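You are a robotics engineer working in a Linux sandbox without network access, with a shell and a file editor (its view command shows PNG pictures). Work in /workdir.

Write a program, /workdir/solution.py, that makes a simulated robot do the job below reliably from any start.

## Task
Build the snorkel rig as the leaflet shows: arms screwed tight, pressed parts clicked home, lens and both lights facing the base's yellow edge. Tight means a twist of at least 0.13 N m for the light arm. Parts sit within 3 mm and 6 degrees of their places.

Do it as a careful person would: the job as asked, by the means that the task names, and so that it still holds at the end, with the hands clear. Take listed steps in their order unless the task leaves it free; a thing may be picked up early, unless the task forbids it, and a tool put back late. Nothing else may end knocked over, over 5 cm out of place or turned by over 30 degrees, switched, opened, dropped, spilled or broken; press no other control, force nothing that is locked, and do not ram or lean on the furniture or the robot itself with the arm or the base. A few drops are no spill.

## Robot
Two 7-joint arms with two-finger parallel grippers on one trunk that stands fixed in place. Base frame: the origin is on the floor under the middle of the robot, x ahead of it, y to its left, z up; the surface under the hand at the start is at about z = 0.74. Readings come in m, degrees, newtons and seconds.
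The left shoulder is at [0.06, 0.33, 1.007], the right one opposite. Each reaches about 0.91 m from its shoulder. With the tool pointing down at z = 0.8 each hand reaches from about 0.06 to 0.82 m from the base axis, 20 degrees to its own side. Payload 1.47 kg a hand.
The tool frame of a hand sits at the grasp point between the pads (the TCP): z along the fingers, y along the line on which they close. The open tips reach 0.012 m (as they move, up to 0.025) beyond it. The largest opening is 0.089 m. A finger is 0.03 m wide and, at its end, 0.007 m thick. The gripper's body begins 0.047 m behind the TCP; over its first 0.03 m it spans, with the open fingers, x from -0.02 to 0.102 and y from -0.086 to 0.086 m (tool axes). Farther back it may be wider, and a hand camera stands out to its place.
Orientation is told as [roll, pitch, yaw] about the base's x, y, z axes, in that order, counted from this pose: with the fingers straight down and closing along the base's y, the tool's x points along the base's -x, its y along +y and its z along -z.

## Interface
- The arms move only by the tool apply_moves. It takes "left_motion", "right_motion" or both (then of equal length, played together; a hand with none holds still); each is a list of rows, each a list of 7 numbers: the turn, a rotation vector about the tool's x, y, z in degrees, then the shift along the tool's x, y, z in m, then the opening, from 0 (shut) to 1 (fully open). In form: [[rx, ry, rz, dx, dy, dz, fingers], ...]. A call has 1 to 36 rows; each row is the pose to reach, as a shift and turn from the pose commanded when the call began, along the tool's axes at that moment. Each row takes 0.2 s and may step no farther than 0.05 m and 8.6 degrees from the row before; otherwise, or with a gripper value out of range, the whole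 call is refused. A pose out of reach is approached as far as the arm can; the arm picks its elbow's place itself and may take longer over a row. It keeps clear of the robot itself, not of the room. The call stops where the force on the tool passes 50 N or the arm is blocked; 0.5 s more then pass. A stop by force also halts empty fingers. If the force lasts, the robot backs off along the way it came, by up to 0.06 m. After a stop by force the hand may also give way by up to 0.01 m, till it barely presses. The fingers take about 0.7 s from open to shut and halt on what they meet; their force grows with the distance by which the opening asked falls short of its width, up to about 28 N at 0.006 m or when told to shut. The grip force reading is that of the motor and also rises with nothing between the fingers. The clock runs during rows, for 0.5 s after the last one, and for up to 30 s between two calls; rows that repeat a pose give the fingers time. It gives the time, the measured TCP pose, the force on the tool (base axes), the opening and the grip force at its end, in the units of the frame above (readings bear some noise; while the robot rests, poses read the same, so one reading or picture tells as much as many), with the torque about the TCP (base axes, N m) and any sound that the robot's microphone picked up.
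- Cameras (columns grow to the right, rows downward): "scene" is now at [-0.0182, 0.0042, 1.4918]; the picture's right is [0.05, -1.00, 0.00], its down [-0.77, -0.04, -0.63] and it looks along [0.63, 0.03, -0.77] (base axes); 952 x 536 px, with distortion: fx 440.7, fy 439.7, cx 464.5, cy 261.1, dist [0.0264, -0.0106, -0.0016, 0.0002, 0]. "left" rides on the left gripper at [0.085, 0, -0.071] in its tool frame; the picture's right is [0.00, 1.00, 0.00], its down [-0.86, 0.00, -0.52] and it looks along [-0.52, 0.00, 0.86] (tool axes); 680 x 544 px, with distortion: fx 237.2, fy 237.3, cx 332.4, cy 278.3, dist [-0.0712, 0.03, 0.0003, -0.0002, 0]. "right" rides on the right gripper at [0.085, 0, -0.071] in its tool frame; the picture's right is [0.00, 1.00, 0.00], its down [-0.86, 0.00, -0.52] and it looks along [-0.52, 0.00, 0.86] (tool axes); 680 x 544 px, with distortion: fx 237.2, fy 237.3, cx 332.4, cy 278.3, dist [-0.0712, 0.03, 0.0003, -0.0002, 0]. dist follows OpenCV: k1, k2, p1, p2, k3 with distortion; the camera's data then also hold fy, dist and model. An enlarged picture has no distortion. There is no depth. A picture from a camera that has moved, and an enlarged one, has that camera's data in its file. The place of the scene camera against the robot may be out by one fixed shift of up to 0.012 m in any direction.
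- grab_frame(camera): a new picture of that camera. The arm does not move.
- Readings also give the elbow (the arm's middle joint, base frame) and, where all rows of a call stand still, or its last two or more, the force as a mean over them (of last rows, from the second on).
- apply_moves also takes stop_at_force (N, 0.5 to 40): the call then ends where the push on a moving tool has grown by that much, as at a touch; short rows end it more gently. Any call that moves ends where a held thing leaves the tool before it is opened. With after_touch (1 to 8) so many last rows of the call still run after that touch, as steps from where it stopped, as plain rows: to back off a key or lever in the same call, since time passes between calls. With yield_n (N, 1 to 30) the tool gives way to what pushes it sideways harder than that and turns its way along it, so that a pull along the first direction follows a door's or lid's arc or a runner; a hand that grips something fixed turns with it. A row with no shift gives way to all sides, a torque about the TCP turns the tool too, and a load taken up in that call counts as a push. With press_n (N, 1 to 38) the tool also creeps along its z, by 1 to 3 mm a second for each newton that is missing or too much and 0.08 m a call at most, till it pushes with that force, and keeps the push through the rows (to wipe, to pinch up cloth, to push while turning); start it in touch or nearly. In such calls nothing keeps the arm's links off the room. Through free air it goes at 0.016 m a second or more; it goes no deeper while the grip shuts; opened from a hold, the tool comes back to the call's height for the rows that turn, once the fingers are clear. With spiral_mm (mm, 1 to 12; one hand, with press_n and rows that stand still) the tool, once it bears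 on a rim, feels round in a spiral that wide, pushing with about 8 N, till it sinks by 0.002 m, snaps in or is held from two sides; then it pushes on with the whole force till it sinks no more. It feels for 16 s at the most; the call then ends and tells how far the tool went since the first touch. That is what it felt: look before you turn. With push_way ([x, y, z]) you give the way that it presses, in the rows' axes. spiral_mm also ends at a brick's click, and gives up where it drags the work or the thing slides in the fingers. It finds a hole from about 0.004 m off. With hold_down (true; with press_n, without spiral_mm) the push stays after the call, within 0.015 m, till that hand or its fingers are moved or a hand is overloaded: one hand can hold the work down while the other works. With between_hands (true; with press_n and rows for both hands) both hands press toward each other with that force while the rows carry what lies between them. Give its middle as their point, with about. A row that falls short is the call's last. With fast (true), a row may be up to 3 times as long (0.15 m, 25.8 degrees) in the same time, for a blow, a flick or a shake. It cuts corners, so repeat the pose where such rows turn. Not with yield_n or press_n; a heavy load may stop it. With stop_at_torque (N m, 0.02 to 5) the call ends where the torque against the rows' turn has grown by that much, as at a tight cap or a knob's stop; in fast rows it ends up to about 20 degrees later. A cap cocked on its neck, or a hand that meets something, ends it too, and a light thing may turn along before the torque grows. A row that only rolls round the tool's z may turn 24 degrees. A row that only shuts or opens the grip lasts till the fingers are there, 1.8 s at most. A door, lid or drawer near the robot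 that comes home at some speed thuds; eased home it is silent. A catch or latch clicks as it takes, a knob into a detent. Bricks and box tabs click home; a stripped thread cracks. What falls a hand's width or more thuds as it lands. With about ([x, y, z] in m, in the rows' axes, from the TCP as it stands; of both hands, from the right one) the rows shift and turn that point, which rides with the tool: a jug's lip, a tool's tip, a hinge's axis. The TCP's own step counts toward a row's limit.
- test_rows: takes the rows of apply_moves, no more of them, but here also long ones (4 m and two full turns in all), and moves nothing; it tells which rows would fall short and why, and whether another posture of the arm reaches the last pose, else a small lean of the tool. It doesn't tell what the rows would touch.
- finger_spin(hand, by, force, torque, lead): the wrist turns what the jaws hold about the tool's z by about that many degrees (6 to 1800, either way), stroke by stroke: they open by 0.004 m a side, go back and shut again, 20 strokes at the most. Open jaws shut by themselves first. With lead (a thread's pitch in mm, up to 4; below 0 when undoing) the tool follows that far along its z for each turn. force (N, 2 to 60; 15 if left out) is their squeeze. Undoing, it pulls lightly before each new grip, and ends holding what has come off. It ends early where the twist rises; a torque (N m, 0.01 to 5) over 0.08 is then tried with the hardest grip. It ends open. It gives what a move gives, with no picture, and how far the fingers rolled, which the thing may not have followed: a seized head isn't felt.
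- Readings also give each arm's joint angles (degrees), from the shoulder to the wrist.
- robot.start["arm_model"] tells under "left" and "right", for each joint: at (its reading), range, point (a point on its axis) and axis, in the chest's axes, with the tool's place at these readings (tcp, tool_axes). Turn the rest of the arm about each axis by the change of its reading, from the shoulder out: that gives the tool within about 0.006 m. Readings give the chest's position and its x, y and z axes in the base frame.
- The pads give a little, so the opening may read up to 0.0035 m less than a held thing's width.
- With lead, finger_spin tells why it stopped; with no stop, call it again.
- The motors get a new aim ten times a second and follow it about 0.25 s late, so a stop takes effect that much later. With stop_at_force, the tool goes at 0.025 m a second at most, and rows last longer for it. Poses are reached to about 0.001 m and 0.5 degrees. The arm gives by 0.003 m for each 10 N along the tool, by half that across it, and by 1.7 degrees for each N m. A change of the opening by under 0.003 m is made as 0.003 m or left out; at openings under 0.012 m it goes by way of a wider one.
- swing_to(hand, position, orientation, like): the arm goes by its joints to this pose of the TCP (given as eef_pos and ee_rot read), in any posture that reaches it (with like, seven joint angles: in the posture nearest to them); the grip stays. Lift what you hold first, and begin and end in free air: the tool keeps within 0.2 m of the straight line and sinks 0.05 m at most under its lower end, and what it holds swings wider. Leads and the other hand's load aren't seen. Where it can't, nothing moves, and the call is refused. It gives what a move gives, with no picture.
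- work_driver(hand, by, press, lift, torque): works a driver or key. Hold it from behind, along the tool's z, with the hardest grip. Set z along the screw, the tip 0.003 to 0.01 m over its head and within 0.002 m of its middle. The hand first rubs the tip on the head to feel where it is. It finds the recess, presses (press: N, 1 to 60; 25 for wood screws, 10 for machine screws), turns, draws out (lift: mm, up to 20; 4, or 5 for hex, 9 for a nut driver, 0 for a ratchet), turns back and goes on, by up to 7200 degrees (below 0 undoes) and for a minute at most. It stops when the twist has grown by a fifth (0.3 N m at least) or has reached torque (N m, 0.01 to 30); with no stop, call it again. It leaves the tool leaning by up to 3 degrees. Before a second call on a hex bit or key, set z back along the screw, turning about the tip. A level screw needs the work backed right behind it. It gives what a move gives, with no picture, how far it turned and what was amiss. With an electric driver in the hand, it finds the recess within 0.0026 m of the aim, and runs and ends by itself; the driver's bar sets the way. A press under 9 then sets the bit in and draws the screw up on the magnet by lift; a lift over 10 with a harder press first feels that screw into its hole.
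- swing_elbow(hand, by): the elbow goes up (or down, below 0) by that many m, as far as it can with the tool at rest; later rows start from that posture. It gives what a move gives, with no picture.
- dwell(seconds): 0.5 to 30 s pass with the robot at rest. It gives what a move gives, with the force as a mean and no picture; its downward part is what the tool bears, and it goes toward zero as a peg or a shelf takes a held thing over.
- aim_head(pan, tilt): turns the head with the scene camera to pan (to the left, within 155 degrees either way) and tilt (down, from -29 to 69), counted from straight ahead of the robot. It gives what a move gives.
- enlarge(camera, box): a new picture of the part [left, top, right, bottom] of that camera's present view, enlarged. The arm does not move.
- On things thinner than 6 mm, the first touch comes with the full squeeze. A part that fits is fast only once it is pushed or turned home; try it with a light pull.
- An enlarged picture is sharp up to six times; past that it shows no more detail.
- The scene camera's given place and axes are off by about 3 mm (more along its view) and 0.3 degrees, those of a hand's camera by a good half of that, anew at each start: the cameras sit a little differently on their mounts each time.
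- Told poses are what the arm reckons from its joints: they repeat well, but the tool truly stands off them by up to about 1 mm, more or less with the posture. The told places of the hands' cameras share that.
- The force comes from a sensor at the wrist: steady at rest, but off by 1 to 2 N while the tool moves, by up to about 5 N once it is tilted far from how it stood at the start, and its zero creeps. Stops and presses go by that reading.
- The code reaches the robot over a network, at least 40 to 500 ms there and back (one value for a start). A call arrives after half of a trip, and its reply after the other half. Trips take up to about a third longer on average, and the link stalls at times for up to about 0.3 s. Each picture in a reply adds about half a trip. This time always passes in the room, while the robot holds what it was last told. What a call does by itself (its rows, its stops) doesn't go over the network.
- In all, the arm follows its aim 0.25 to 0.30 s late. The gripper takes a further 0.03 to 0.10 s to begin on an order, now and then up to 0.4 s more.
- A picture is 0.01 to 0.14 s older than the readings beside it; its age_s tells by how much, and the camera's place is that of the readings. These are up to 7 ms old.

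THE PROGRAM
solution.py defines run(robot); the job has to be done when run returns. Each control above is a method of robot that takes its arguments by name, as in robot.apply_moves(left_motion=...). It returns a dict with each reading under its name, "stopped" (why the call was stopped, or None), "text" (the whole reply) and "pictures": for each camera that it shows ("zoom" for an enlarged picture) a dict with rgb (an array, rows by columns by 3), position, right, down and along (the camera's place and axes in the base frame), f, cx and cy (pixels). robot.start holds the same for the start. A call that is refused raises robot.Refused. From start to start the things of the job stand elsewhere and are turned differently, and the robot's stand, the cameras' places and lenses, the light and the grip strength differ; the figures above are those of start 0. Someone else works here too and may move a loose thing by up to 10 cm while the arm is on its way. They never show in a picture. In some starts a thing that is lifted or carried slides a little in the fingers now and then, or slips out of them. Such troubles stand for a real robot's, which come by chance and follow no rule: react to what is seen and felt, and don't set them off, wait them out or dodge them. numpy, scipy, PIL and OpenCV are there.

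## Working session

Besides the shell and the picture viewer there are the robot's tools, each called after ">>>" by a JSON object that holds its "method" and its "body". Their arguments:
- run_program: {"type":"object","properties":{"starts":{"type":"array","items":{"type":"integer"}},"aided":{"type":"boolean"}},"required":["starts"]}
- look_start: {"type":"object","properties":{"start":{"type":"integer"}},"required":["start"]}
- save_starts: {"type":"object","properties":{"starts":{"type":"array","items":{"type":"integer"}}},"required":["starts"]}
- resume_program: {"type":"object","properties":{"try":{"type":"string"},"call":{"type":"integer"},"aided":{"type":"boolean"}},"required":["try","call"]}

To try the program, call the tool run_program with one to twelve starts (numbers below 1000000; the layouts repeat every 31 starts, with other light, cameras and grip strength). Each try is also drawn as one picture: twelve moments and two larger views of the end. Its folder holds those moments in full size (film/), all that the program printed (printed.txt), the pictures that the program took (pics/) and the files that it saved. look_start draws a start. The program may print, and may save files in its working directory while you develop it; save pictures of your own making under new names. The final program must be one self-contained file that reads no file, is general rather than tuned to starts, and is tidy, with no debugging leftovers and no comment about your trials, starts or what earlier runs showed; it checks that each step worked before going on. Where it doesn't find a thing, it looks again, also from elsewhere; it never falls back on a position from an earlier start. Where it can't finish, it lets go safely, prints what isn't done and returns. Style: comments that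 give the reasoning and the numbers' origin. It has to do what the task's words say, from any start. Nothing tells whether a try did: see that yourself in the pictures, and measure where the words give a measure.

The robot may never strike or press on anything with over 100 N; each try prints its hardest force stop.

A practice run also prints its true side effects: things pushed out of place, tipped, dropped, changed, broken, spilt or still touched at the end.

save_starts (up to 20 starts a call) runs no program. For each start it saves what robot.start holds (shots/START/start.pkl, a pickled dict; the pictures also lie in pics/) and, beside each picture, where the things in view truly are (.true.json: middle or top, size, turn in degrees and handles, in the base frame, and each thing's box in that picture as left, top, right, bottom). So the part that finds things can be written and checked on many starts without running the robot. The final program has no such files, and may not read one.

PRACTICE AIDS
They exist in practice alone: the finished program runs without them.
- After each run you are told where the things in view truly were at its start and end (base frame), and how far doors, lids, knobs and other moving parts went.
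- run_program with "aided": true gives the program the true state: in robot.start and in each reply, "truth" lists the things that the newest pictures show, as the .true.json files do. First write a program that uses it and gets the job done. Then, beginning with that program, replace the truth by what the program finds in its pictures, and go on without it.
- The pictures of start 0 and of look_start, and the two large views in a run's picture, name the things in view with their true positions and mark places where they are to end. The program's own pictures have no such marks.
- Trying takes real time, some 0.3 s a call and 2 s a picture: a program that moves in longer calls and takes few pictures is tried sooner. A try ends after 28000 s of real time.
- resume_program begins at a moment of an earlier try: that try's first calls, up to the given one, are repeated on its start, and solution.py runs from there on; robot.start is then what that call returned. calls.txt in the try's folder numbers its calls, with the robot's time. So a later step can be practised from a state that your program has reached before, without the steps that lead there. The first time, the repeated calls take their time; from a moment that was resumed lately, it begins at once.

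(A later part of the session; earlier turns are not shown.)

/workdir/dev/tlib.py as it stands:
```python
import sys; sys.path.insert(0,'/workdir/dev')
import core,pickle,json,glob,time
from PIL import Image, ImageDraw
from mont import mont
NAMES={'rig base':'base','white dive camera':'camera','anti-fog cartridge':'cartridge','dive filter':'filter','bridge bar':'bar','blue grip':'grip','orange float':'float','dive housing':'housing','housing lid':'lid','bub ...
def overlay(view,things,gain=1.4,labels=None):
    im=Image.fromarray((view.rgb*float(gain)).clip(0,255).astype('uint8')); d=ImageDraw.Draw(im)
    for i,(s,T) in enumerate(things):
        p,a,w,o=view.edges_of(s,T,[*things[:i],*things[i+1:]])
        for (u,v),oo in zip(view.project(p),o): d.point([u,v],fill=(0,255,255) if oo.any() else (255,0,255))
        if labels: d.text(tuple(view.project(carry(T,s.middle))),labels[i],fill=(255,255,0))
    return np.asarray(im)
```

```bash
cd /workdir && cat src/40_plan.py
```

```text
# ----------------------------------------------------------------------------------------------
# Planning: where a hand fits, by which way it gets there, and which grasps take a part home
# ----------------------------------------------------------------------------------------------

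STEEPEST = 56  # degrees of lean; beyond it the wrist comes down among the things on the table
STANDOFF = 0.06  # a hand looks at a part from this far back along its fingers
LIFT = 0.035  # clears the holders' pegs and slot, and the things' own neighbours
JAW_ROOM = 0.018  # the jaws open this much wider than a part to come over it
RELEASE = 0.009  # and this much to let it go
RELAY_COST = 4.0  # of putting a part down and taking it anew, on the scale of Hand.effort


def clearance(hand, T, width, cloud, load=None):
    """The least gap, up to 30 mm, between the cloud or the table and a hand at T with its load."""
    most = 0.03
    local = carry(inverse(T), cloud)
    near = local[(np.abs(local - (0.03, 0, -0.14)) < (0.125, 0.13, 0.2)).all(1)]
    gripper = gripper_shape(round(min(width, WIDEST) / MM))
    gaps = [gripper.gap(near).min(initial=most), carry(T, gripper.hull)[:, 2].min() - TABLE_Z]
    # The elbow rides above the line from the shoulder, so a 75 mm sleeve round that line holds the forearm.
    for wrist in hand.wrists(T):
        way, high = hand.shoulder - wrist, cloud[cloud[:, 2] > min(wrist[2], hand.shoulder[2]) - 0.11] - wrist
        along = np.clip(high @ way / (way @ way), 0, 1)[:, None]
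        gaps.append(np.linalg.norm(high - along * way, axis=1).min(initial=1.0) - 0.075)
    if load:
        shape, held = load
        local = carry(inverse(held), local)
        near = local[np.linalg.norm(local - shape.middle, axis=1) < shape.radius + most]
        gaps += [shape.gap(near).min(initial=most), carry(T @ held, shape.hull)[:, 2].min() - TABLE_Z]
    return min(gaps)


def backed(T, by):
    return T @ pose((0, 0, -by))


def find_way(hand, goal, cloud):
    """Poses, a row apart, that take a hand to the goal by the lowest way that leaves 20 mm of room.

    Failing that it is the roomiest way, and None if each would come within 4 mm of something.
    """
    start, width, load = hand.aim, hand.opening, hand.held and (hand.held.kind.rough, hand.hold)

    def via(T, z, other=None):
        place = T[:3, 3] if other is None else other
        T = pose((*place[:2], max(z, T[2, 3])), T[:3, :3])
        for _ in range(30):
            if np.isfinite(hand.effort(T, rolls=False)):
                break
            T = shifted(T, 0.01 * unit((hand.shoulder - T[:3, 3]) * (1, 1, 0)))
        return T

    def ways():
        yield [goal]
        heights = np.arange(min(start[2, 3], goal[2, 3]) + 0.03, 1.2, 0.04)
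        for z in heights:
            yield [via(start, z), goal]
            yield [via(goal, z), goal]
            yield [via(start, z), via(goal, z), goal]
        for z, x, y in itertools.product(heights[::2], (0.32, 0.45), (0.2, 0.4, 0.0)):
            yield [via(start, z), via(goal, z, (x, hand.side * y)), via(goal, z), goal]

    ends = [min(0.02, clearance(hand, T, width, cloud, load) - MM) for T in (start, goal)]
    best = (-np.inf, None)
    for corners in ways():
        worst = np.inf
        for T in hand.steps(corners, 0.015, 6.0):
            # Near either end there can be no more room than the end itself has.
            asked = min(0.02, *(room + 0.25 * distance(T, end) for room, end in zip(ends, (start, goal))))
            gap = clearance(hand, T, width, cloud, load) if np.isfinite(hand.effort(T, 0.004, False)) else -1
            worst = min(worst, gap - asked if gap > min(asked, 4 * MM) else -np.inf)
            if worst <= best[0]:
                break
        if worst > best[0]:
            best = (worst, corners)
        if worst >= 0:
            break
    return best[1] and hand.steps(best[1])


class Route:
    """The cheapest chain of grasps that takes a part from where it is to one of its seats.

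    Each link is one hand with one grasp. Between links the part rests on a free spot of the table,
    which lets it change hands, come into easy reach or be turned over by up to twice STEEPEST.
    All poses are first costed by reach alone; only those on the best chain are checked for room,
    and the chain is sought anew till all of it has been checked.

    It gives hand, grasp (the tool in the part's frame), width, start (the part's pose, spun to
    suit), end (where that grasp takes it) and final (whether that is a seat). Without a seat it
    ends on a free spot.
    """

    def __init__(self, bench, hands, thing, seat, holder=None, barred=()):
        kind = self.kind = thing.kind
        self.hands, self.seat, self.cloud = hands, seat, bench.cloud(thing)
        grasps = ([(inverse(holder.hold), holder.width, holder.firmness, 0)] if holder else []) + kind.grasps
        self.tools, self.widths, self.firmness, self.ranks = (np.array(column) for column in zip(*grasps))
        starts = [] if holder else [thing.pose @ same for same in kind.alike]
        seats = [seat.pose(bench) @ spin for spin in kind.spins] if seat else []
        rests = [T for spot in bench.free_spots(thing) for T in kind.all_yaws(kind.stable, spot, TABLE_Z, 30)]
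        groups = [[T @ spin for spin in kind.spins if abs((T @ spin)[2, 1]) < 0.1 or kind.period] for T in rests]
        self.poses = np.array([*starts, *seats, *itertools.chain(*groups)])
        self.first_seat, self.first_rest = len(starts), len(starts) + len(seats)
        self.node = np.repeat(np.arange(len(groups)), [len(group) for group in groups])
        self.cost = self.costs()
        self.checked = np.zeros(self.cost.shape, bool)
        for hand, T in barred:
            self.bar(hand, T)
        self.found = self.solve(holder)

    def costs(self):
        """cost[pose, hand, grasp] from lean, reach, the wrist's turn and the table alone."""
        cost = np.full((len(self.poses), len(self.hands), len(self.tools)), np.inf)
        p, g = np.nonzero(-self.poses[:, 2, :3] @ self.tools[:, :3, 2].T > np.cos(np.radians(STEEPEST)))
        tools = self.poses[p] @ self.tools[g]
        tips = tools[:, 2, 3] + tools[:, 2, 2] * tip_reach(self.widths[g])
        low = tips - 0.015 * np.abs(tools[:, 2, 0]) - (self.widths[g] / 2 + 0.012) * np.abs(tools[:, 2, 1])
        seated = (p >= self.first_seat) & (p < self.first_rest)
        lean = np.degrees(np.arccos(np.clip(-tools[:, 2, 2], -1, 1)))
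        easy = self.seat.lean if self.seat else 1
        # A shallow grip lets a part swivel; a leaning hand is worse at a seat than over the table.
        own = 0.008 / self.firmness[g] + 0.5 * self.ranks[g] + (lean / np.where(seated, easy, 45)) ** 2
        own[(low < TABLE_Z + 1.2 * MM) | seated & ((lean > 1.8 * easy + 3) | (self.firmness[g] < 5 * MM))] = np.inf
        raised = tools.copy()
        raised[:, 2, 3] += np.where(seated, self.seat.travel + 0.02 if self.seat else 0, LIFT)
        for h, hand in enumerate(self.hands):
            cost[p, h, g] = own + np.max([hand.effort(T) for T in (tools, raised, backed(tools, STANDOFF))], 0)
        return cost

    def bar(self, hand, T):
        """Rules out tool poses close to one that failed."""
        tools = self.poses[:, None] @ self.tools
        close = (np.linalg.norm(tools[..., :3, 3] - T[:3, 3], axis=-1) < 0.03) \
            & ((tools[..., :3, :3] * T[:3, :3]).sum((-1, -2)) > 1 + 2 * np.cos(np.radians(22)))
        self.cost[:, self.hands.index(hand)][close] = np.inf

    def crowding(self, p, h, g):
        """What it costs that a hand has little room at this pose; infinite if it has none."""
        hand, part, width = self.hands[h], self.poses[p], self.widths[g]
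        T = part @ self.tools[g]
        own = carry(part, self.kind.cloud)
        if clearance(hand, T, width + RELEASE, own) < 0.5 * MM:
            return np.inf
        if self.first_seat <= p < self.first_rest:
            tests = [(T, width), (T, width + RELEASE), (backed(T, 0.03), width + RELEASE),
                     (shifted(T, self.seat.travel / 2 * UP), width)]
            least, ample = 1.2 * MM, 1.2 * MM
        else:
            if p >= self.first_rest and self.kind.rough.gap(carry(inverse(part), self.cloud)).min() < 0.02:
                return np.inf
            tests = [(backed(T, by), width + JAW_ROOM) for by in (0, 0.025, STANDOFF)] + [(shifted(T, LIFT * UP), width)]
            least, ample = 1.2 * MM, 8 * MM
        gap = np.inf
        for T, opening in tests:
            gap = min(gap, clearance(hand, T, opening, self.cloud))
            if gap < least:
                return np.inf
        return 1.5 * max(0.0, 1 - gap / ample)

    def chain(self, holder):
        """The best chain by the present costs, as (pose, hand, grasp) numbers for each taking and leaving."""
        starts, seats, rests = np.split(self.cost, [self.first_seat, self.first_rest])
        bounds = np.flatnonzero(np.diff(self.node, prepend=-1))
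        nodes = np.minimum.reduceat(rests, bounds) if len(rests) else rests
        taking = starts.min(0, initial=np.inf)
        if holder:
            taking[self.hands.index(holder), 0] = 0.0
        # leaving[k]: the cost from holding the part in some grasp on, with k more rests on the way.
        leaving, onward = [seats.min(0, initial=np.inf)], [None]
        for k in range(4):
            onward.append(RELAY_COST + (nodes + leaving[k]).min((1, 2)) if self.seat or k else np.zeros(len(nodes)))
            leaving.append((nodes + onward[-1][:, None, None]).min(0, initial=np.inf))
            totals = [(taking + cost).min() for cost in leaving]
            if min(totals) < RELAY_COST * (k + 2):
                break
        k = int(np.argmin(totals))
        if not np.isfinite(totals[k]):
            return None
        h, g = np.unravel_index((taking + leaving[k]).argmin(), taking.shape)
        links = [] if holder else [(starts[:, h, g].argmin(), h, g)]
        while k > 0:
            node = (nodes[:, h, g] + onward[k]).argmin()
            rows = self.first_rest + np.flatnonzero(self.node == node)
            links.append((rows[self.cost[rows, h, g].argmin()], h, g))
            k -= 1
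            if not self.seat and k == 0:
                return links
            h, g = np.unravel_index((nodes[node] + leaving[k]).argmin(), taking.shape)
            links.append((rows[self.cost[rows, h, g].argmin()], h, g))
        return [*links, (self.first_seat + seats[:, h, g].argmin(), h, g)]

    def solve(self, holder):
        while links := self.chain(holder):
            unchecked = [link for link in links if not self.checked[link]]
            for link in unchecked:
                self.cost[link] += self.crowding(*link)
                self.checked[link] = True
            if not unchecked:
                p, h, g = links[0 if holder else 1]
                self.hand, self.grasp = self.hands[h], self.tools[g]
                self.width, self.firm = self.widths[g], self.firmness[g]
                self.start, self.end, self.final = self.poses[links[0][0]], self.poses[p], p < self.first_rest
                return True
        return False
```

```bash
cd /workdir && sed -n 1,270p src/50_work.py
```

```text
# ----------------------------------------------------------------------------------------------
# The work
# ----------------------------------------------------------------------------------------------

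CATCH = 3 * MM  # a catch holds a part up by under 2 mm, a rim that it has missed by over 5 mm
ATTEMPTS = 8  # at one seat; a slip or a moved part costs one each


class Builder:
    def __init__(self, robot):
        self.robot, self.bench = robot, Bench()
        self.hands = [Hand(robot, name) for name in ("left", "right")]
        self.head = self.last_overview = None
        self.barred = []  # (hand, tool pose) pairs that have failed for the present seat

    # ---- Moving about

    def travel(self, hand, goal, purpose, opening=None):
        """Takes a hand through free air to a pose, once the other is home; tells whether it got there.

        If it doesn't, or couldn't go on to the pose that is the purpose of it, that one is barred.
        """
        cloud = self.bench.cloud()
        cramped = opening and opening > hand.opening + MM and clearance(hand, hand.aim, opening, cloud) < 3 * MM
        self.park(None if cramped else hand)
        if opening:
            hand.set_opening(opening)
        poses = find_way(hand, goal, cloud)
        if poses and hand.reaches([*poses, purpose]) and hand.follow(poses):
            return True
        self.barred.append((hand, purpose))
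        return False

    def park(self, but=None):
        for hand in self.hands:
            if hand is not but and distance(hand.aim, hand.home) > 0.02:
                poses = find_way(hand, hand.home, self.bench.cloud())
                arrived = poses and hand.follow(poses)
                if not arrived and hand.aim[2, 3] < hand.home[2, 3]:
                    hand.grope((hand.home[2, 3] - hand.aim[2, 3]) * UP, 0.005)
                if not arrived or np.abs(hand.joints - HOME_JOINTS).max() > 45:
                    hand.swing_home()

    def hover(self, points, hands=None):
        """Brings an empty hand's camera to where it looks down on these points; gives that hand, or None."""
        middle, cloud = points.mean(0), self.bench.cloud()
        tall = [body for body in self.bench.bodies() if body[0].gap(carry(inverse(body[1]), [middle])) > 0.01]
        options = []
        for hand, roll, height, nearer in itertools.product(hands or self.hands, range(-120, 121, 30),
                                                            (0.1, 0.16, 0.24), (0, 0.06, 0.12)):
            axes = tool_axes(hand.bearing(middle) + 180 + roll)
            inward = unit((hand.shoulder - middle) * (1, 1, 0))
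            T = pose(middle + height * UP - 0.04 * axes[:, 0] + nearer * inward, axes)
            if np.isfinite(hand.effort(T)):
                unseen = 1 - hand.camera.frame(T).shows(points[::max(1, len(points) // 40)], tall).mean()
                options.append((hand.effort(T) + 8 * (height + nearer) + 4 * unseen, hand, T))
        roomy = (option for option in sorted(options, key=first) if clearance(*option[1:], WIDEST, cloud) > 0.02)
        for _, hand, T in itertools.islice(roomy, 0, 20, 4):
            if self.travel(hand, T, T, WIDEST):
                return hand
        return None

    # ---- Looking

    def overview(self, fine):
        """The table from the head, with both hands out of the way: in one picture, or finer in four."""
        self.park()
        self.head.whole.blockers = [hand.upper_arm() for hand in self.hands]
        zone = level_grid((0.2, 1.11), (-0.75, 0.76), 0.1).reshape(-1, 3)
        if self.bench.rim is not None:
            zone = np.vstack([np.c_[self.bench.rim, np.full(4, z)] for z in (TABLE_Z, TABLE_Z + 0.05)])
        view = self.head.panorama(zone) if fine else self.head.look(zone)
        self.last_overview = Finder(view, self.head.table_rgb, np.array([0.6, 0, TABLE_Z]))
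        return self.last_overview

    def survey(self):
        """Checks with the head that each thing is still at its place, and seeks those that aren't."""
        bench = self.bench
        sought = bench.review(self.overview(fine=False)) + bench.missing()
        if sought:
            finder, before = self.overview(fine=True), bench.base.pose
            if bench.base in sought:
                bench.seek(finder, [bench.base], FROM_AFAR)
                # With parts on it the base's two ends look alike, but a shove doesn't turn it right round.
                if angle_between(bench.base.pose, before) > 90:
                    bench.base.lay(bench.base.pose @ upright(0, 0, 0, 180))
            bench.seek(finder, [thing for thing in sought if thing is not bench.base], FROM_AFAR)

    def inspect(self, hand, thing, radius=0.025):
        """Takes a loose thing's exact pose from the hand camera; it may be about radius from where it was."""
        middle = thing.middle
        view = hand.camera.look(carry(thing.pose, thing.kind.rough.hull), radius)
        if self.bench.pin_down(hand.camera.finder(view, middle), thing, radius) < FOUND:
            self.bench.mistaken.append((thing.kind, middle))
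            thing.lay(None)
            thing.last = middle
            raise Trouble(f"the {thing.kind.name} isn't where it was")

    def hunt(self, thing, seat=None):
        """Seeks with the hands' cameras what the head can't make out: at its seat, where its colour shows,
        where it was lost, round the rig that may hide it, and then all over the table."""
        bench, kind, finder = self.bench, thing.kind, self.last_overview
        if seat and thing.last is not None and np.hypot(*(thing.last - seat.pose(bench)[:3, 3])[:2]) < 0.08:
            hand = self.hover(carry(seat.pose(bench), kind.rough.hull))
            if hand and self.verify(hand, thing, seat, felt=False):
                return
        places = list(finder.seeds(kind, finder.rivals(kind, bench.bodies()), bench.rim)[:2])
        places += [] if thing.last is None else [thing.last]
        places += [] if thing is bench.base else list(carry(bench.base.pose, [(0, 0.1, 0), (0, -0.1, 0)]))
        grid = level_grid((0.34, 0.8), (-0.6, 0.61), 0.2).reshape(-1, 3)
        places += sorted(grid[bench.inland(grid) > 0.04], key=lambda place: np.linalg.norm(place - (places or grid)[0]))
        for place in places:
            patch = level_grid(*[(-0.1, 0.11)] * 2, 0.05, 0).reshape(-1, 3) + (*place[:2], TABLE_Z + 0.03)
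            if hand := self.hover(patch):
                bench.seek(hand.camera.finder(hand.camera.look(patch, 0.05), patch.mean(0)), [thing], FROM_NEAR)
                if thing.loose is not None:
                    return
        raise Trouble(f"the {kind.name} is nowhere to be seen")

    def measure_hold(self, hand, views=()):
        """Takes from the hand camera how the part sits in the jaws; tells whether it has slid much."""
        kind, tool, before, others = hand.held.kind, hand.aim, hand.hold, self.bench.bodies()
        views = [hand.camera.look(carry(tool @ before, kind.rough.hull), 0.015), *views]
        if kind.soft:
            fingers = [(finger_shape(round(hand.width / MM)), tool)]
            views = [view.narrowed(hand.opening / hand.width).place(view.pose, fingers) for view in views]
        finder = hand.camera.finder(views[0], carry(tool @ before, kind.shape.middle))
        pads, down = np.array([0, 0, tip_reach(hand.width) - 0.005]), unit(-tool[2, :3] * (1, 0, 1))
        # The pads fix the part along their closing line and against two of its turns, even when it slips.
        axes = tool[:3, :3] @ np.c_[np.cross(Y, down), Y, down]
        gripped = stiffness((0.4, 0.4, 0.7), (0.15, 0.3, 0.1), axes)
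        sliding = stiffness((0.4, 0.15, 0.7), (0.3, 0.3, 2), axes)
        swivelling = stiffness((0.7, 4, 1.5), (2, 0.4, 2), axes)

        def fitted(spread, swivel=0, slide=0):
            """One view hardly tells a part that is turned and farther off from one that isn't. So the score
            has to pay for each mm and degree of slip, and least for a plain slide under the part's weight."""
            T = tool @ nudged(before, np.r_[0, np.radians(swivel), 0, slide * MM * down], pads)
            T, _ = fit(views, [(kind.shape, T)], spread, 3 * MM, others)
            slip = offset_from(inverse(tool) @ T, before, pads)
            degrees, (aside, sunk) = np.degrees(abs(slip[1])), np.abs(slip[3:] @ np.c_[np.cross(Y, down), down]) / MM
            score = finder.score(kind, T, others)[0]
            return score - min(0.2, 0.015 * degrees + 0.025 * aside + 0.007 * sunk), score, inverse(tool) @ T, slip

        best = fitted(gripped)
        if best[0] < 0.85:
            best = max(best, *(fitted(sliding, 0, slide) for slide in (0, 3, 6, 10, 15, 22)), key=first)
        if best[0] < 0.75:
            starts = itertools.product((0, -10, 10, -22, 22, -40, 40), (0, 5, 10))
            best = max(best, *(fitted(swivelling, *start) for start in starts), key=first)
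        _, score, hold, slip = best
        if score < 0.3:
            raise Trouble(f"the {kind.name} can't be made out in the hand")
        hand.hold, slid = hold, np.linalg.norm(slip[3:]) > 3 * MM or np.linalg.norm(slip[:3]) > np.radians(3)
        if slid:
            hand.firmness = max(hand.firmness - slip[5], MM)
        return slid

    def locate_rig(self, views, others):
        """Takes the base's pose from all that is mounted on it, since a press may have shifted it."""
        bench = self.bench
        flat = upright(*bench.base.pose[:2, 3], TABLE_Z, yaw_of(bench.base.pose))
        rig = [(bench.base.kind.shape, flat), *bench.riders(bench.base, flat)]
        others = [*others, *(thing.body for thing in bench.placed(bench.base) if thing.seat is None)]
        spread, best = stiffness((0.1, 0.1, 1.5), (3, 3, 0.5)), (flat, 0.0)
        # Its 3 mm walls can hold a fit that is one edge out, above all along the base, where few edges tell.
        near = np.array([0 * X, X, -X, 2 * X, -2 * X, Y, -Y]) * 3 * MM
        for good, shifts in ((1, near), (0.55, level_grid(*[(-9 * MM, 10 * MM)] * 2, 6 * MM, 0).reshape(-1, 3))):
            if best[1] < good:
                found = best_fit(views, rig, shifts @ flat[:3, :3].T, spread, 4 * MM, others)
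                best = max(best, found, key=lambda result: result[1])
        if best[1] < 0.3:
            raise Trouble("the base isn't where it was")
        bench.base.lay(best[0])

    def set_up(self):
        """Clears the head's view, learns where everything is, and sets the three cameras right."""
        bench, base = self.bench, self.bench.base
        for hand in self.hands:
            if self.head is None:
                hand.camera.calibrate()
                hand.move(shifted(hand.aim, UP * max(0.0, 1.05 - hand.aim[2, 3])))
                hand.swing_home()
        self.robot.aim_head(pan=0, tilt=52)
        self.head = Camera(self.robot, "scene", self.robot.grab_frame(camera="scene")["pictures"]["scene"])
        finder = self.overview(fine=True)
        bench.find_table(finder)
        bench.seek(finder, [thing for thing in bench.things if thing.kind.name != "leaflet"], FROM_AFAR)

        # The head's camera may be out by 12 mm. A hand's look at the base sets it right, and all that it saw.
        if base.pose is None:
            self.hunt(base)
        if not (hand := self.hover(carry(base.pose, base.kind.rough.hull))):
            raise Trouble("no hand gets over the base")
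        self.inspect(hand, base)
        view, told = finder.view, finder.view.pose
        shifts = level_grid(*[(-12 * MM, 13 * MM)] * 2, 6 * MM, 0).reshape(-1, 3)
        T, _ = best_fit([view], [base.body], shifts, stiffness(0.2, 8), 5 * MM, bench.bodies(base))
        true = self.head.whole.place(base.pose @ inverse(T) @ told).pose
        for thing in bench.placed(base):
            pixel = view.place(told).project(thing.middle)
            thing.lay(shifted(thing.pose, view.place(true).on_level(pixel, thing.middle[2])[0] - thing.middle))

    # ---- Taking and leaving

    def choose(self, seat):
        """The nearest part that has a route to this seat, with that route; failing that, what is in its way."""
        bench = self.bench
        loose = sorted((thing for thing in bench.all(seat.kind.name) if thing.loose is not None),
                       key=lambda thing: distance(thing.pose, seat.pose(bench)))
        near = [other for other in bench.placed(bench.base, *bench.all(*FURNITURE)) for thing in loose[:1]
                if other.seat is None and 0 < np.linalg.norm(other.middle - thing.middle) < 0.12]
        for thing, goal in [*zip(loose, itertools.repeat(seat)), *zip(near, itertools.repeat(None))]:
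            route = Route(bench, self.hands, thing, goal, barred=self.barred)
            if route.found:
                return thing, route
        self.barred = []
        raise Trouble(f"no grasp takes the {seat.kind.name} home")

    def take(self, thing, route):
        """Shuts the route's hand on a loose thing; tells whether it did, or has first to plan anew."""
        hand, kind = route.hand, thing.kind
        # How an askew thing lies takes two views to tell, and its grasp's own view may be a poor one.
        if not thing.views and self.bench.rested(thing, thing.pose) is None:
            points = carry(thing.pose, kind.rough.hull)
            if looker := self.hover(points, [hand]) or self.hover(points):
                self.inspect(looker, thing)
                return False
        thing.lay(route.start, thing.views)
        planned = route.start @ route.grasp
        if not self.travel(hand, backed(planned, STANDOFF), planned, route.width + JAW_ROOM):
            return False
        self.inspect(hand, thing)
        grasp = thing.pose @ route.grasp
        if distance(grasp, planned) > 0.008 or angle_between(grasp, planned) > 6:
            return False
        hand.move(backed(grasp, 0.04))
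        hand.unloaded = hand.force
        try:
            if hand.grope(0.0375 * grasp[:3, 2], 0.004):
                self.barred.append((hand, grasp))
                raise Trouble(f"the hand met something over the {kind.name}")
            self.inspect(hand, thing, 0.008)
            if distance(thing.pose @ route.grasp, grasp) > 0.005 or angle_between(thing.pose @ route.grasp, grasp) > 8:
                raise Trouble(f"the {kind.name} has moved")
            grasp = thing.pose @ route.grasp
            hand.play([*hand.steps([grasp]), grasp])
            if hand.load()[2] > 3:
                hand.bear(0)
            hand.set_opening(0)
            if abs(hand.opening - route.width) > min(0.005, route.width / 2):
                hand.set_opening(route.width + JAW_ROOM)
                thing.views = []
                raise Trouble(f"the jaws missed the {kind.name}")
        except Trouble:
            hand.move(backed(hand.aim, STANDOFF), metres=0.02)
            raise
        hand.held, hand.hold = thing, inverse(hand.aim) @ thing.pose
        hand.width, hand.firmness = route.width, route.firm
        thing.lay(None)
        return True

    def lift(self, hand, least):
        """Draws the held part straight up, by least or till it is clear of all else.

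        No part weighs 2 N, so with 4 N something hangs on it: then it goes back and is let go.
        """
        thing, start, cloud = hand.held, hand.aim, self.bench.cloud()
        for height in np.arange(least, least + 0.125, 0.01):
            if thing.kind.rough.gap(carry(inverse(shifted(start, height * UP) @ hand.hold), cloud)).min() > 3 * MM:
```

```bash
cd /workdir && sed -n 270,530p src/50_work.py
```

```text
            if thing.kind.rough.gap(carry(inverse(shifted(start, height * UP) @ hand.hold), cloud)).min() > 3 * MM:
                break
        for _ in range(5):
            touched = hand.feel((start[2, 3] + height - hand.aim[2, 3]) * UP, 0.005, 4.5)
            if not touched and hand.load()[2] > -4:
                return
            if hand.load()[2] < -4:
                break
        hand.grope((start[2, 3] - hand.aim[2, 3]) * UP, 0.002)
        thing.lay(hand.aim @ hand.hold)
        self.barred.append((hand, start))
        self.let_go(hand)
        raise Trouble(f"the {thing.kind.name} is caught")

    def let_go(self, hand, room=RELEASE):
        hand.held = None
        hand.set_opening(hand.width + room)
        hand.move(backed(hand.aim, 0.05), metres=0.015)

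    def put_down(self, hand, place):
        """Stands the held thing on the table, unless it has slid so much that this has to be planned anew."""
        thing, tool = hand.held, place @ inverse(hand.hold)
        if not self.travel(hand, shifted(tool, 0.025 * UP), tool):
            return
        with contextlib.suppress(Trouble):  # what can't be made out is lowered by feel alone
            if self.measure_hold(hand):
                return
        hand.move(shifted(place @ inverse(hand.hold), 0.02 * UP), metres=0.015)
        if not hand.grope(-0.016 * UP, 0.004):
            hand.grope(-0.006 * UP, 0.001)
        thing.lay(place)
        self.let_go(hand, JAW_ROOM)
        self.inspect(hand, thing, 0.015)

    def clear_hands(self):
        """Puts down whatever is held: in a stable way if that can be done, else as it hangs."""
        for hand, attempt in itertools.product(self.hands, range(8)):
            if thing := hand.held:
                route, spots = Route(self.bench, self.hands, thing, None, hand, self.barred), self.bench.free_spots()
                if route.found:
                    self.put_down(hand, route.end)
                elif spots:
                    place = spots[attempt % len(spots)]
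                    self.put_down(hand, thing.kind.lying((hand.aim @ hand.hold)[:3, :3], *place))
        if any(hand.held for hand in self.hands):
            raise Trouble("there is nowhere to put a part down")

    # ---- Mounting

    def lookout(self, hand, seat, tool):
        """The pose near a seat from which the camera sees most of its mouth past the held part."""
        bench, load = self.bench, (hand.held.kind.rough, hand.hold)
        receiver, cloud = seat.receiver.thing if seat.receiver else bench.base, bench.cloud()
        over = shifted(tool, (seat.travel + 0.02) * UP)
        room = min(0.01, clearance(hand, over, hand.opening, cloud, load)) - MM

        def merit(T):
            if not np.isfinite(hand.effort(T)) or clearance(hand, T, hand.opening, cloud, load) < room:
                return -np.inf
            others = [(hand.held.kind.shape, T @ hand.hold), *bench.bodies(receiver)]
            points, _, weight, _ = hand.camera.frame(T).edges_of(*receiver.body, others, seat.zone(bench))
            nearest = np.linalg.norm(points[:, None] - seat.zone(bench)[0], axis=2).argmin(1)
            return np.bincount(nearest, weight, len(seat.mouths)).min()
        ahead = unit(tool[:3, 0] * (1, 1, 0))
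        return max([over, *(shifted(over, turn(UP, a) @ ahead * 0.035) for a in range(90, 271, 45))], key=merit)

    def sight(self, hand, seat):
        """Measures the part in the hand and its seat with the same camera; tells whether the part has slid."""
        bench, kind = self.bench, hand.held.kind
        mouths, span = seat.zone(bench)
        wide = hand.camera.look(carry(bench.base.pose, bench.base.kind.rough.hull), 0.01)
        close = [hand.camera.look(np.vstack([mouth - span * UP / 2, mouth]), 0.8 * span) for mouth in mouths]
        slid = self.measure_hold(hand, close)
        load = (kind.shape, hand.aim @ hand.hold)
        self.locate_rig([wide, *close], [load])
        receiver = seat.receiver.thing if seat.receiver else bench.base
        nominal = bench.base.pose @ seat.receiver.place if seat.receiver else bench.base.pose
        T, met = fit(close, [receiver.body], stiffness((0.15, 0.15, 0.5), (1, 1, 0.3)), 2 * MM,
                     [load, *bench.bodies(receiver)], nominal, seat.zone(bench))
        if met > 0.35 and seat.receiver:
            receiver.seat = inverse(bench.base.pose) @ T
        elif met > 0.35:
            receiver.lay(T)
        return slid

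    def insert(self, hand, seat, level):
        """Lowers the part till the hand is at this level; tells whether it got as far as the catch or thread.

        A light touch stops it first. Then it pushes harder, as a chamfer or a snug fit may ask, and if that
        doesn't help it feels round once, lightly, since 7 N sideways would drag the base.
        """
        enough, may_spiral = seat.travel - 2.5 * MM if seat.fixing == "screw" else CATCH, True
        for force in (4, *[9] * 7):
            before = hand.pose[2, 3] - level
            hand.feel(-(before + 2.5 * MM) * UP, force=force)
            if hand.pose[2, 3] - level < enough:
                return True
            if before - (hand.pose[2, 3] - level) > MM:
                hand.bear(0)
            elif may_spiral:
                may_spiral = False
                why = hand.play([hand.aim] * 3, press_n=5, spiral_mm=3, push_way=(-UP @ hand.aim[:3, :3]).tolist())
                if re.search("slid|drag", str(why)):
                    break
            else:
                break
        return False

    def press(self, hand):
        """Presses harder step by step till the catch clicks, as push fits take 6 to 30 N; tells whether it holds."""
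        for push in (7, 13, 19, 25, 30, 34):
            if not hand.clicked:
                hand.bear(push)
        hand.bear(0)
        if hand.clicked:
            return True
        # No click was heard, so a pull has to tell; 4 N is too little to raise the base.
        hand.bear(-4)
        hand.bear(-4)
        holds = hand.load()[2] < -3
        hand.bear(0)
        return holds

    def screw(self, hand, seat, level):
        """Runs an arm down its thread; tells whether it came tight, and at the bottom."""
        axis = seat.pose(self.bench)[:3, 3]
        # The wrist turns about the tool's own axis, so that is where the arm has to be.
        if np.hypot(*hand.hold[:2, 3]) > 1.5 * MM or lean_of(hand.hold @ pose(rotation=HANGING)) > 2:
            hand.set_opening(hand.width + RELEASE)
            hand.move(pose((*axis[:2], hand.aim[2, 3]), tool_axes(yaw_and_lean(hand.aim)[0])))
        start = hand.pose[2, 3]
        tight = any(hand.spin(1440) for _ in range(3))
        # The thread takes three turns. Tight within the first, it has started askew.
        if tight and start - level > CATCH and start - hand.pose[2, 3] < THREAD_LEAD * MM:
            hand.spin(-540)
            return False
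        return tight

    def drive(self, hand, seat, level):
        """Takes the held part down into its seat, makes it fast and lets go; False if it sticks, still held."""
        thing, base, start, hand.clicked = hand.held, self.bench.base, hand.aim, False
        if not self.insert(hand, seat, level):
            return False
        # The part has found the seat, so that is where the rig is, whether it was misjudged or has been dragged.
        base.lay(shifted(base.pose, (hand.pose - start)[:3, 3] * (1, 1, 0)))
        if seat.fixing == "press" and not self.press(hand):
            return False
        felt = seat.fixing != "screw" or self.screw(hand, seat, level)
        thing.last = hand.aim[:3, 3]
        self.let_go(hand)
        self.verify(hand, thing, seat, felt)
        if seat.thing is None:
            raise Trouble(f"the {thing.kind.name} isn't home")
        return True

    def mount(self, hand, seat, end):
        """Puts the held part in its seat, unless it has slid so much that this has to be planned anew."""
        bench = self.bench
        spin = inverse(seat.pose(bench)) @ end
        for _ in range(3):
            tool = seat.pose(bench) @ spin @ inverse(hand.hold)
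            if not self.travel(hand, self.lookout(hand, seat, tool), tool) or self.sight(hand, seat):
                return
            tool = seat.pose(bench) @ spin @ inverse(hand.hold)
            hand.move(*(shifted(tool, (seat.travel + over) * UP) for over in (0.015, 0.003)), metres=0.015)
            hand.unloaded = hand.force
            if self.drive(hand, seat, tool[2, 3]):
                return
            self.lift(hand, tool[2, 3] + seat.travel + 0.015 - hand.aim[2, 3])
        self.barred.append((hand, tool))
        raise Trouble(f"the {seat.kind.name} doesn't go in")

    def verify(self, hand, thing, seat, felt):
        """Looks whether a part is in its seat, on its way in, or not there; tells whether it was seen.

        If it was felt to go home, a poor sight of it will do; what has to be made fast counts only then.
        """
        bench, kind = self.bench, thing.kind
        home, others = seat.pose(bench), bench.bodies(thing)
        hull = carry(home, kind.rough.hull)
        view = hand.camera.look(np.vstack([hull, hull + min(seat.travel, 0.03) * UP]), 0.012)
        finder = hand.camera.finder(view, hull.mean(0))

        def fitted(rise):
            T, _ = fit([view], [(kind.shape, shifted(home, rise * UP))], stiffness((1, 1, 3), (0.4, 0.4, 3)), 4 * MM, others)
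            return finder.score(kind, T, others)[0] - 0.1 * (rise > 0), T
        score, T = fitted(0)
        if score < 0.75:
            score, T = max(map(fitted, np.arange(0, seat.travel + 0.005, 0.005)), key=first)
        if score < (0.25 if felt else FOUND):
            return False
        rise = (T - home)[2, 3] if felt else seat.rise(bench, T)
        if felt if seat.fixing else rise < 4 * MM:
            thing.seat, seat.thing = inverse(bench.base.pose) @ home, thing
        else:
            thing.lay(T, [finder])
        return True

    def fill(self, seat):
        """Brings a part to this seat, by way of the table where it has to; each turn of the loop plans anew."""
        bench, goal = self.bench, seat
        self.clear_hands()
        self.survey()
        for thing in bench.missing():
            if thing.kind is seat.kind and seat.thing is None:
                self.hunt(thing, seat)
        for _ in range(30):
            if seat.thing:
                return
            if hand := next((hand for hand in self.hands if hand.held), None):
                route = Route(bench, self.hands, hand.held, goal, hand, self.barred)
                if not route.found:
                    break
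                if route.final:
                    self.mount(hand, seat, route.end)
                else:
                    self.put_down(hand, route.end)
                continue
            thing, route = self.choose(seat)
            hand, goal = route.hand, route.seat
            if self.take(thing, route):
                # A part that is already part of the way in is driven on from there.
                rise = seat.rise(bench, hand.aim @ hand.hold) if goal else np.inf
                if rise > seat.mouths[0, 2] - 2 * MM or not self.drive(hand, seat, hand.aim[2, 3] - rise):
                    self.lift(hand, LIFT)
        if seat.thing is None:
            raise Trouble(f"no way takes the {seat.kind.name} home")

    def persist(self, step, *arguments):
        """Takes a step up again after each trouble; gives the last one if it never got through."""
        self.barred, self.bench.mistaken, trouble = [], [], None
        for _ in range(ATTEMPTS):
            try:
                return step(*arguments)
            except Exception as error:  # a refused call or a fit that breaks down is met like any Trouble
                trouble = error
        return trouble

    def build(self):
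        seats = leaflet_seats()
        trouble = self.persist(self.set_up)
        for seat in seats:
            trouble = trouble or self.persist(self.fill, seat)
        self.persist(self.clear_hands)
        self.persist(self.park)
        if trouble:
            print(f"Stopped: {trouble}. Not mounted:", ", ".join(seat.kind.name for seat in seats if not seat.thing))
        else:
            print("The snorkel rig is built.")


def run(robot):
    Builder(robot).build()
```

```bash
cd /workdir && cat dev/trace.py && cat dev/mk dev/lg dev/nt dev/cases.py && ls dev runs | head -150
```

```text
# ---- dev tracing (never part of the final file)
import pickle as _pk, time as _tm, traceback as _tb, os as _os
from PIL import Image as _Im, ImageDraw as _Dr
_LOG=open('log.txt','w'); _S=dict(t=0,n=0,calls=0,b=None,v=0); _os.makedirs('ov',exist_ok=True); _os.makedirs('cases',exist_ok=True)
np.set_printoptions(suppress=True,linewidth=250)
def say(*a): print(f"[{_S['t']:.0f}s c{_S['calls']}]",*a,file=_LOG,flush=True)
def mm(v): return np.round(np.asarray(v)*1e3,1)
def fp(T): return 'None' if T is None else f"{mm(T[:3,3])}y{yaw_of(T):.1f}l{lean_of(T):.1f}"
def ft(T): y,l=yaw_and_lean(T); return f"{mm(T[:3,3]).round().astype(int)}y{y:.0f}l{np.round(l).astype(int)}"
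def fd(A,B,about=None): d=offset_from(A,B,B[:3,3] if about is None else about); return f"d{mm(d[3:])}r{np.degrees(d[:3]).round(1)}"
_NAMES={'rig base':'base','white dive camera':'camera','anti-fog cartridge':'cartridge','dive filter':'filter','bridge bar':'bar','blue grip':'grip','orange float':'float','dive housing':'housing','housing lid':'lid','bubble level':'level','light arm':'arm','dive light':'light'}
class _Robot:
    def __init__(s,r): s._r=r
    def __getattr__(s,k):
        f=getattr(s._r,k)
        if k in('start','Refused'): return f
        def g(**kw):
            _S['calls']+=1
            try: r=f(**kw)
            except s._r.Refused as x: say('REFUSED',k,str(x)[:200]); raise
            _S['text']=r.get('text',''); _S['t']=r.get('clock',_S['t']) or _S['t']
            if 'truth' in r: _S['truth']=r['truth']
            if k in('apply_moves','finger_spin','swing_to','dwell'):
                h=kw.get('hand') or ('left' if 'left_motion' in kw else 'right'); o={a:b for a,b in kw.items() if not a.endswith('_motion') and a not in('position','orientation','like','hand','push_way','stop_at_force')}
                extra={a:b for a,b in r.items() if not a.startswith(('left','right','chest','head','truth','pictures','text','clock','stopped'))}
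                st=r['stopped']; st='FORCE' if st and 'as much as was asked' in st and k=='apply_moves' else st
                if o or (st and st!='FORCE') or extra or k=='finger_spin' or _S.get('tool') is not None:
                    at=fd(pose(r[h+'_eef_pos'],_S['tool'][:3,:3]),_S['tool']).split('r')[0] if _S.get('tool') is not None else mm(r[h+'_eef_pos'])
                    say(f"   {k[:5]} {h[0]} {o or ''} {at} F{r[h+'_wrist_force']} Tz{r[h+'_wrist_torque'][2]} w{r[h+'_opening']*1e3:.1f} {st or ''} {extra or ''}")
            return r
        return g
def _draw(view,things,tag,zone=None):
    im=_Im.fromarray((view.rgb*1.4).clip(0,255).astype('uint8')); d=_Dr.Draw(im)
    for i,(s,T) in enumerate(things):
        p,a,w,o=view.edges_of(s,T,[*things[:i],*things[i+1:]])
        for (u,v),oo in zip(view.project(p),o): d.rectangle([u,v,u+1,v+1] if view.size[0]<900 else [u,v,u,v],fill=(0,255,255) if oo.any() else (255,0,255))
    _S['n']+=1; d.text((4,16),f"{_S['n']} {tag}",fill=(255,255,0)); im.save(f"ov/{_S['n']:03d}_{tag}.jpg",quality=88); return f"#{_S['n']}"
def _pv(v): return dict(png=cv2.imencode('.png',v.rgb)[1],pose=v.pose,f=v.focal[1],c=v.centre)
def _case(tag,b,hand,views,**k):
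    _pk.dump(dict(tag=tag,views=[_pv(v) for v in views],things=[(t.kind.name,t.loose,t.seat) for t in b.things],rim=b.rim,truth=_S.get('truth',[]),
        hand=hand and dict(name=hand.name,aim=hand.aim,pose=hand.pose,opening=hand.opening,hold=hand.hold,held=hand.held and b.things.index(hand.held),width=hand.width,rgb=hand.camera.table_rgb,on_tool=hand.camera.on_tool),**k),open(f"cases/{_S['n']:03d}_{tag}.pkl",'wb'))
def _wrap(cls,name,before=None,after=None):
    if not hasattr(cls,name): return
    f=getattr(cls,name)
    def g(self,*a,**k):
        c=before(self,*a) if before else None; err=r=None
        try: r=f(self,*a,**k); return r
        except Trouble as e: err=e; raise
        except Exception as e:
            if name in('fill','set_up','park'): say('EXC',_tb.format_exc()[-700:]); print('EXC',repr(e)[:100])
            err=e; raise
        finally:
            try: after and after(self,c,r,err,*a)
            except Exception: say('trace error',_tb.format_exc()[-300:])
    setattr(cls,name,g)
def _truth_err(kind,T):
    c=[t for t in _S.get('truth',[]) if _NAMES.get(t['name'])==kind.name]
    if not c or T is None: return ''
    h=carry(T,kind.shape.hull); m=(h.min(0)+h.max(0))/2 if _S.get('bbox') else carry(T,kind.shape.middle); t=min(c,key=lambda t:np.linalg.norm(m-t['centre']))
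    return f"err{mm(m-t['centre'])}"+(f"y{wrapped(yaw_of(T)-t['yaw'],kind.period):.0f}" if kind.period and t['tilt']<20 else '')+f"t{t['tilt']}/{lean_of(T):.0f}" if np.linalg.norm(m-t['centre'])<.04 else ''
_sc=Finder.score
def _score(s,kind,T,*a):
    r=_sc(s,kind,T,*a); _S['sc'].append((r[0],T,s.view,r[1])); return r
Finder.score=_score; _S['sc']=[]
_fit=fit
def fit(views,things,known,reach=3*MM,others=(),prior=None,zone=None):
    r=_fit(views,things,known,reach,others,prior,zone); _S['fit']=(views,things,prior,r); _S['mets'].append(r[1]); return r
_S['mets']=[]
def _reset(x=None): _S['sc']=[]; _S['mets']=[]; return x
def _a_pin(s,c,r,e,finder,thing,radius):
    k,T=thing.kind,thing.pose; h=_S['hand']
    say('LOW inspect' if r<.62 else 'inspect',k.name,h.name[0],fp(T) if radius>.02 else '',fd(T,c,carry(c,k.shape.middle)),round(r,2),f'n{len(thing.views)}',_truth_err(k,T),_draw(finder.view,[(k.shape,T)],'in_'+k.name))
    _case('in_'+k.name,s,h,[finder.view],index=s.things.index(thing),before=c,T=T)
def _a_hold(s,c,r,e,hand,*a):
    k=hand.held.kind; T=hand.aim@hand.hold; sc=[x[0] for x in _S['sc']]; vs=_S['fit'][0]
    say('SLID hold' if r else 'hold',k.name,f'w{hand.opening*1e3:.1f}',fd(hand.hold,c,np.array([0,0,.019])),np.round([sc[0],max(sc[1:])] if len(sc)>1 else sc,2),_truth_err(k,T),e or '',_draw(vs[0],[(k.shape,T)],'hold_'+k.name))
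    _case('hold_'+k.name,s.bench,hand,vs,before=c)
def _a_rig(s,c,r,e,vs,others):
    b=s.bench; m=_S['mets']; say('LOW rig' if max(m)<.5 else 'rig',fd(b.base.pose,c),f'met{max(m):.2f}/{len(m)}',_truth_err(b.base.kind,b.base.pose),e or '',_draw(vs[0],[b.base.body,*b.riders(b.base,b.base.pose),*others],'rig')); _S['wide']=vs
def _a_sight(s,c,r,e,hand,seat):
    if e: return
    vs,th,nom,(T,met)=_S['fit']; rc=seat.receiver.thing if seat.receiver else s.bench.base
    say('LOW mouth' if met<.45 else 'mouth',rc.kind.name,fd(T,nom,seat.zone(s.bench)[0].mean(0)),f'met{met:.2f}',*[_draw(v,[(rc.kind.shape,T),(hand.held.kind.shape,hand.aim@hand.hold)]+s.bench.bodies(rc),'mouth_'+seat.kind.name) for v in vs])
    _case('sight_'+seat.kind.name,s.bench,hand,_S['wide'],zone=seat.zone(s.bench),receiver=s.bench.things.index(rc))
def _a_verify(s,c,r,e,hand,thing,seat,felt=False):
    k=thing.kind; sc,T,v,ins=_S['sc'][0]
    if thing.loose is not None: T=thing.loose
    say('verify' if seat.thing and sc>.5 else 'LOW verify',k.name,'seated' if seat.thing else 'loose' if thing.loose is not None else 'absent',fd(inverse(s.bench.base.pose)@T,seat.place,carry(seat.place,k.shape.middle)),np.round([sc,max(x[0] for x in _S['sc']),ins],2),_truth_err(k,T),e or '',_draw(v,[(k.shape,T)],'ver_'+k.name))
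    _case('ver_'+k.name,s.bench,hand,[v],index=s.bench.things.index(thing),T=T)
def _a_route(s,c,r,e,bench,hands,thing,seat,holder=None,*a):
    L=_S.get('links')
    if holder and s.found and len(L)==1: return
    say('route' if s.found and len(L)==2 and seat else 'ROUTE',thing.kind.name,'held' if holder else '',f'{_tm.process_time()-c:.1f}s',' '.join(f"{hands[h].name[0]}{lean_of(s.poses[p]@s.tools[g]@pose(rotation=HANGING)):.0f}({s.cost[p,h,g]:.1f})d{1e3*s.firmness[g]:.0f}w{s.widths[g]*1e3:.0f}" for p,h,g in L) if s.found else 'NONE')
def _a_seek(s,c,r,e,finder,things,rounds):
    if not things or _S.get('pin'): return
    out=[]
    for t,b in zip(things,c[1]):
        sc=finder.rating(t.kind,t.pose,s.bodies(t)) if t.pose is not None else 0
        if len(things)<8 or sc<.65: out.append(f"{t.kind.name}:{sc:.2f}"+('' if len(things)>=8 or t.pose is None else ' kept' if t.pose is b else f' {fp(t.pose)}'+('' if b is None else f' moved{distance(b,t.pose)*1e3:.0f}')+' '+_truth_err(t.kind,t.pose)))
    say('SEEK','far' if rounds is FROM_AFAR else 'near',f'{_tm.process_time()-c[0]:.0f}s',*out,_draw(finder.view,s.bodies(),'survey'))
    _case('survey',s,None,[finder.view],missing=[s.things.index(t) for t in things])
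def _tool(T): _S['tool']=T
def _set(k,v): _S[k]=v
_wrap(Builder,'inspect',lambda s,h,*a:_set('hand',h))
_wrap(Bench,'pin_down',lambda s,f,t,*a:(_set('pin',1),_reset(t.pose))[1],lambda *a:(_set('pin',0),_a_pin(*a)))
_wrap(Builder,'measure_hold',lambda s,h,*a:_reset(h.hold),_a_hold)
_wrap(Builder,'locate_rig',lambda s,*a:_reset(s.bench.base.pose),_a_rig)
_wrap(Builder,'sight',None,_a_sight)
_wrap(Builder,'verify',lambda *a:_reset(),_a_verify)
_wrap(Builder,'drive',lambda s,h,seat,level:_tool(pose((*h.aim[:2,3],level),h.aim[:3,:3])),lambda s,c,r,e,*a:(_tool(None),r is False and say('STUCK')))
_wrap(Builder,'let_go',lambda *a:_tool(None))
_wrap(Builder,'hunt',lambda s,t,*a:say('HUNT',t.kind.name))
_wrap(Builder,'fill',lambda s,seat:say('=====',seat.kind.name,mm(seat.place[:3,3]),f'cpu{_tm.process_time():.0f}'),lambda s,c,r,e,seat:(_tool(None),e and say('TROUBLE',e)))
_wrap(Builder,'travel',lambda s,*a:_S['t'],lambda s,c,r,e,h,goal,*a:say('go' if r else 'NOGO',h.name[0],ft(goal),f"{_S['t']-c:.0f}s",'' if r else f"q{h.joints.round().astype(int)} at {ft(h.pose)} {e or ''}"))
_wrap(Hand,'reaches',None,lambda s,c,r,e,*a:r or say('UNREACH',_S.get('text','')[:300]))
_wrap(Hand,'follow',None,lambda s,c,r,e,poses:r is False and say('SHORT',s.name[0],ft(s.pose),'for',ft(poses[-1]),s.joints.round().astype(int)))
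_wrap(Hand,'swing_home',lambda s:(s.joints,_S['t']),lambda s,c,r,e:say('swing',s.name[0],c[0].round().astype(int),s.joints.round().astype(int),f"{_S['t']-c[1]:.0f}s",e or ''))
_wrap(Builder,'set_up',None,lambda s,c,r,e:say('set up',e or '',*[t.kind.name+_truth_err(t.kind,t.pose)[3:].split(']')[0] for t in s.bench.placed() if _truth_err(t.kind,t.pose)]))
_wrap(Route,'chain',None,lambda s,c,r,e,*a:_set('links',r))
_wrap(Route,'__init__',lambda *a:_tm.process_time(),_a_route)
_wrap(Bench,'seek',lambda s,f,things,*a:(_tm.process_time(),[t.pose for t in things]),_a_seek)
_wrap(HandCamera,'calibrate',lambda s:s.on_tool,lambda s,c,r,e,*a:say('mount',s.name,fd(s.on_tool,c),round(r,2)))
def _fk(m,q):
    T=pose((0,0,1.007)); pts=[]
    for p,ax,at,a in zip(np.array(m['point']),np.array(m['axis']),m['at'],q):
        pts.append(carry(T,p)); R=turn(ax,a-at); T=T@pose(p-R@p,R)
    return np.array(pts)
def _near(s,c,r,e,*a):
    b=_S['b']
    if b is None or b.bench.rim is None or b.bench.base.pose is None or distance(s.pose,s.home)<.03: return
    P=_fk(b.robot.start['arm_model'][s.name] if 'arm_model' in b.robot.start else None,s.joints); W=P[4]; miss=np.linalg.norm(s.wrists(s.pose)-W,axis=1).min()
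    cl=b.bench.cloud(); way=P[3]-W; t=np.clip((cl-W)@way/(way@way),0,1)[:,None]; gap=np.linalg.norm(cl-W-t*way,axis=1).min()
    key=(round(miss*100),round(gap*100))
    if (miss>.03 or gap<.078) and key!=_S.get('key'): _S['key']=key; say('NEAR',s.name[0],f'wrist off {miss*1e3:.0f} gap {gap*1e3:.0f}',ft(s.pose),s.joints.round().astype(int))
_wrap(Hand,'follow',None,_near)
_wrap(Builder,'build',lambda s:_set('b',s))
_wrap(Builder,'park',None,None)
_run=run
def run(robot):
    try: _run(_Robot(robot))
    except Exception: say('EXC',_tb.format_exc()); print('EXC',_tb.format_exc()[-200:])
    say('END',f'cpu{_tm.process_time():.0f}')
#!/bin/bash
cd /workdir && python3 dev/mkexp.py 99 "$@" dev/trace.py && python3 dev/names.py
#!/bin/bash
# lg RUN
grep -v "text: \[\]" /workdir/runs/$1/log.txt | grep -v "route.*held.* [lr][0-9]*([0-9.]*)d[0-9]*w[0-9]*$" | sed 's/stopped in row [0-9]* ([a-z]* hand)://; s/; the commanded.*//; s/  */ /g; s/\[ /[/g; s/\. / /g; s/\.\]/]/g; s/-0\([] ]\)/0\1/g; s/^\[\([0-9]*\)s c\([0-9]*\)\]/\1c\2/' | cut -c1-${W:-220}
#!/bin/bash
# nt RUN...: notable lines only
for r in "$@"; do echo "## $r"; W=${W:-170} /workdir/dev/lg $r | awk '/=====/{h=$0; sub(/ cpu.*/,"",h); sub(/=====/,"==",h); next} /TROUBLE|STUCK|SLID|LOW|SEEK|HUNT|NOGO|UNREACH|SHORT|NEAR|REFUSED|EXC|END|leant|blocked|spiral|thud|Error|error/{if(h){print h; h=""}; print}' | sed "s/{'press_n': [0-9], 'spiral_mm': 3}/SPIRAL/; s/it sank and bears again, or is held from two sides/sank/"; done
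exec(open('/workdir/dev/tlib.py').read()); exec(core.source('40'))
np.set_printoptions(suppress=True,linewidth=200,precision=2)
def load_view(d,hand=None):
    P=d['pose']; v=View(dict(rgb=cv2.imdecode(d['png'],1),position=P[:3,3],right=P[:3,0],down=P[:3,1],along=P[:3,2],f=d['f'],cx=d['c'][0],cy=d['c'][1]))
    if hand: v.blockers=[(finger_shape(round(hand['opening']/MM)),hand['aim'])]
    return v
def load_case(f):
    c=pickle.load(open(f,'rb')); c['views']=[load_view(v,c['hand']) for v in c['views']]; b=Bench(); b.rim=c['rim']
    for t,(n,l,s) in zip(b.things,c['things']): t.loose,t.seat=l,s
    c['bench']=b; return c
def truth_of(c,name,near):
    ts=[t for t in c['truth'] if NAMES.get(t['name'])==name]
    t=min(ts,key=lambda t:np.linalg.norm(np.array(t['centre'])-near)) if ts else None
    return t if t and np.linalg.norm(np.array(t['centre'])-near)<.03 else None
dev:
bund2.py
bundle.py
cases.py
col.pkl
col2.py
colplot.py
colstat.py
core.py
ed.py
exp1.py
exp2.py
exp3.py
exp_common.py
fit1.pkl
fit1.py
fit2.pkl
fit2.py
fit3.py
fit4.py
fitfinger.py
fk.py
furn.py
lg
lib0.py
mk
mkexp.py
models.py
mont.py
names.py
nt
ortho.py
ov.py
pmodels.py
reach0.py
reach1.py
t_cal.py
t_dbg.py
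t_find.py
t_hold.py
t_mock.py
t_parts.py
t_pin.py
t_plan.py
t_seek.py
t_survey.py
tlib.py
trace.py
v_hold.py
x_grip.py

runs:
002_start1
003_start1
005_start1
006_start1
007_start0
007_start15
007_start3
007_start4
007_start7
007_start9
008_start13
009_start1
009_start4
010_start1
010_start4
011_start1
012_start1
013_start0
013_start1
013_start2
013_start4
013_start5
013_start6
014_start4
014_start5
015_start0
015_start4
016_start0
016_start1
016_start17
016_start34
016_start38
016_start44
017_start10
017_start11
017_start12
017_start2
017_start3
017_start5
017_start8
017_start9
```

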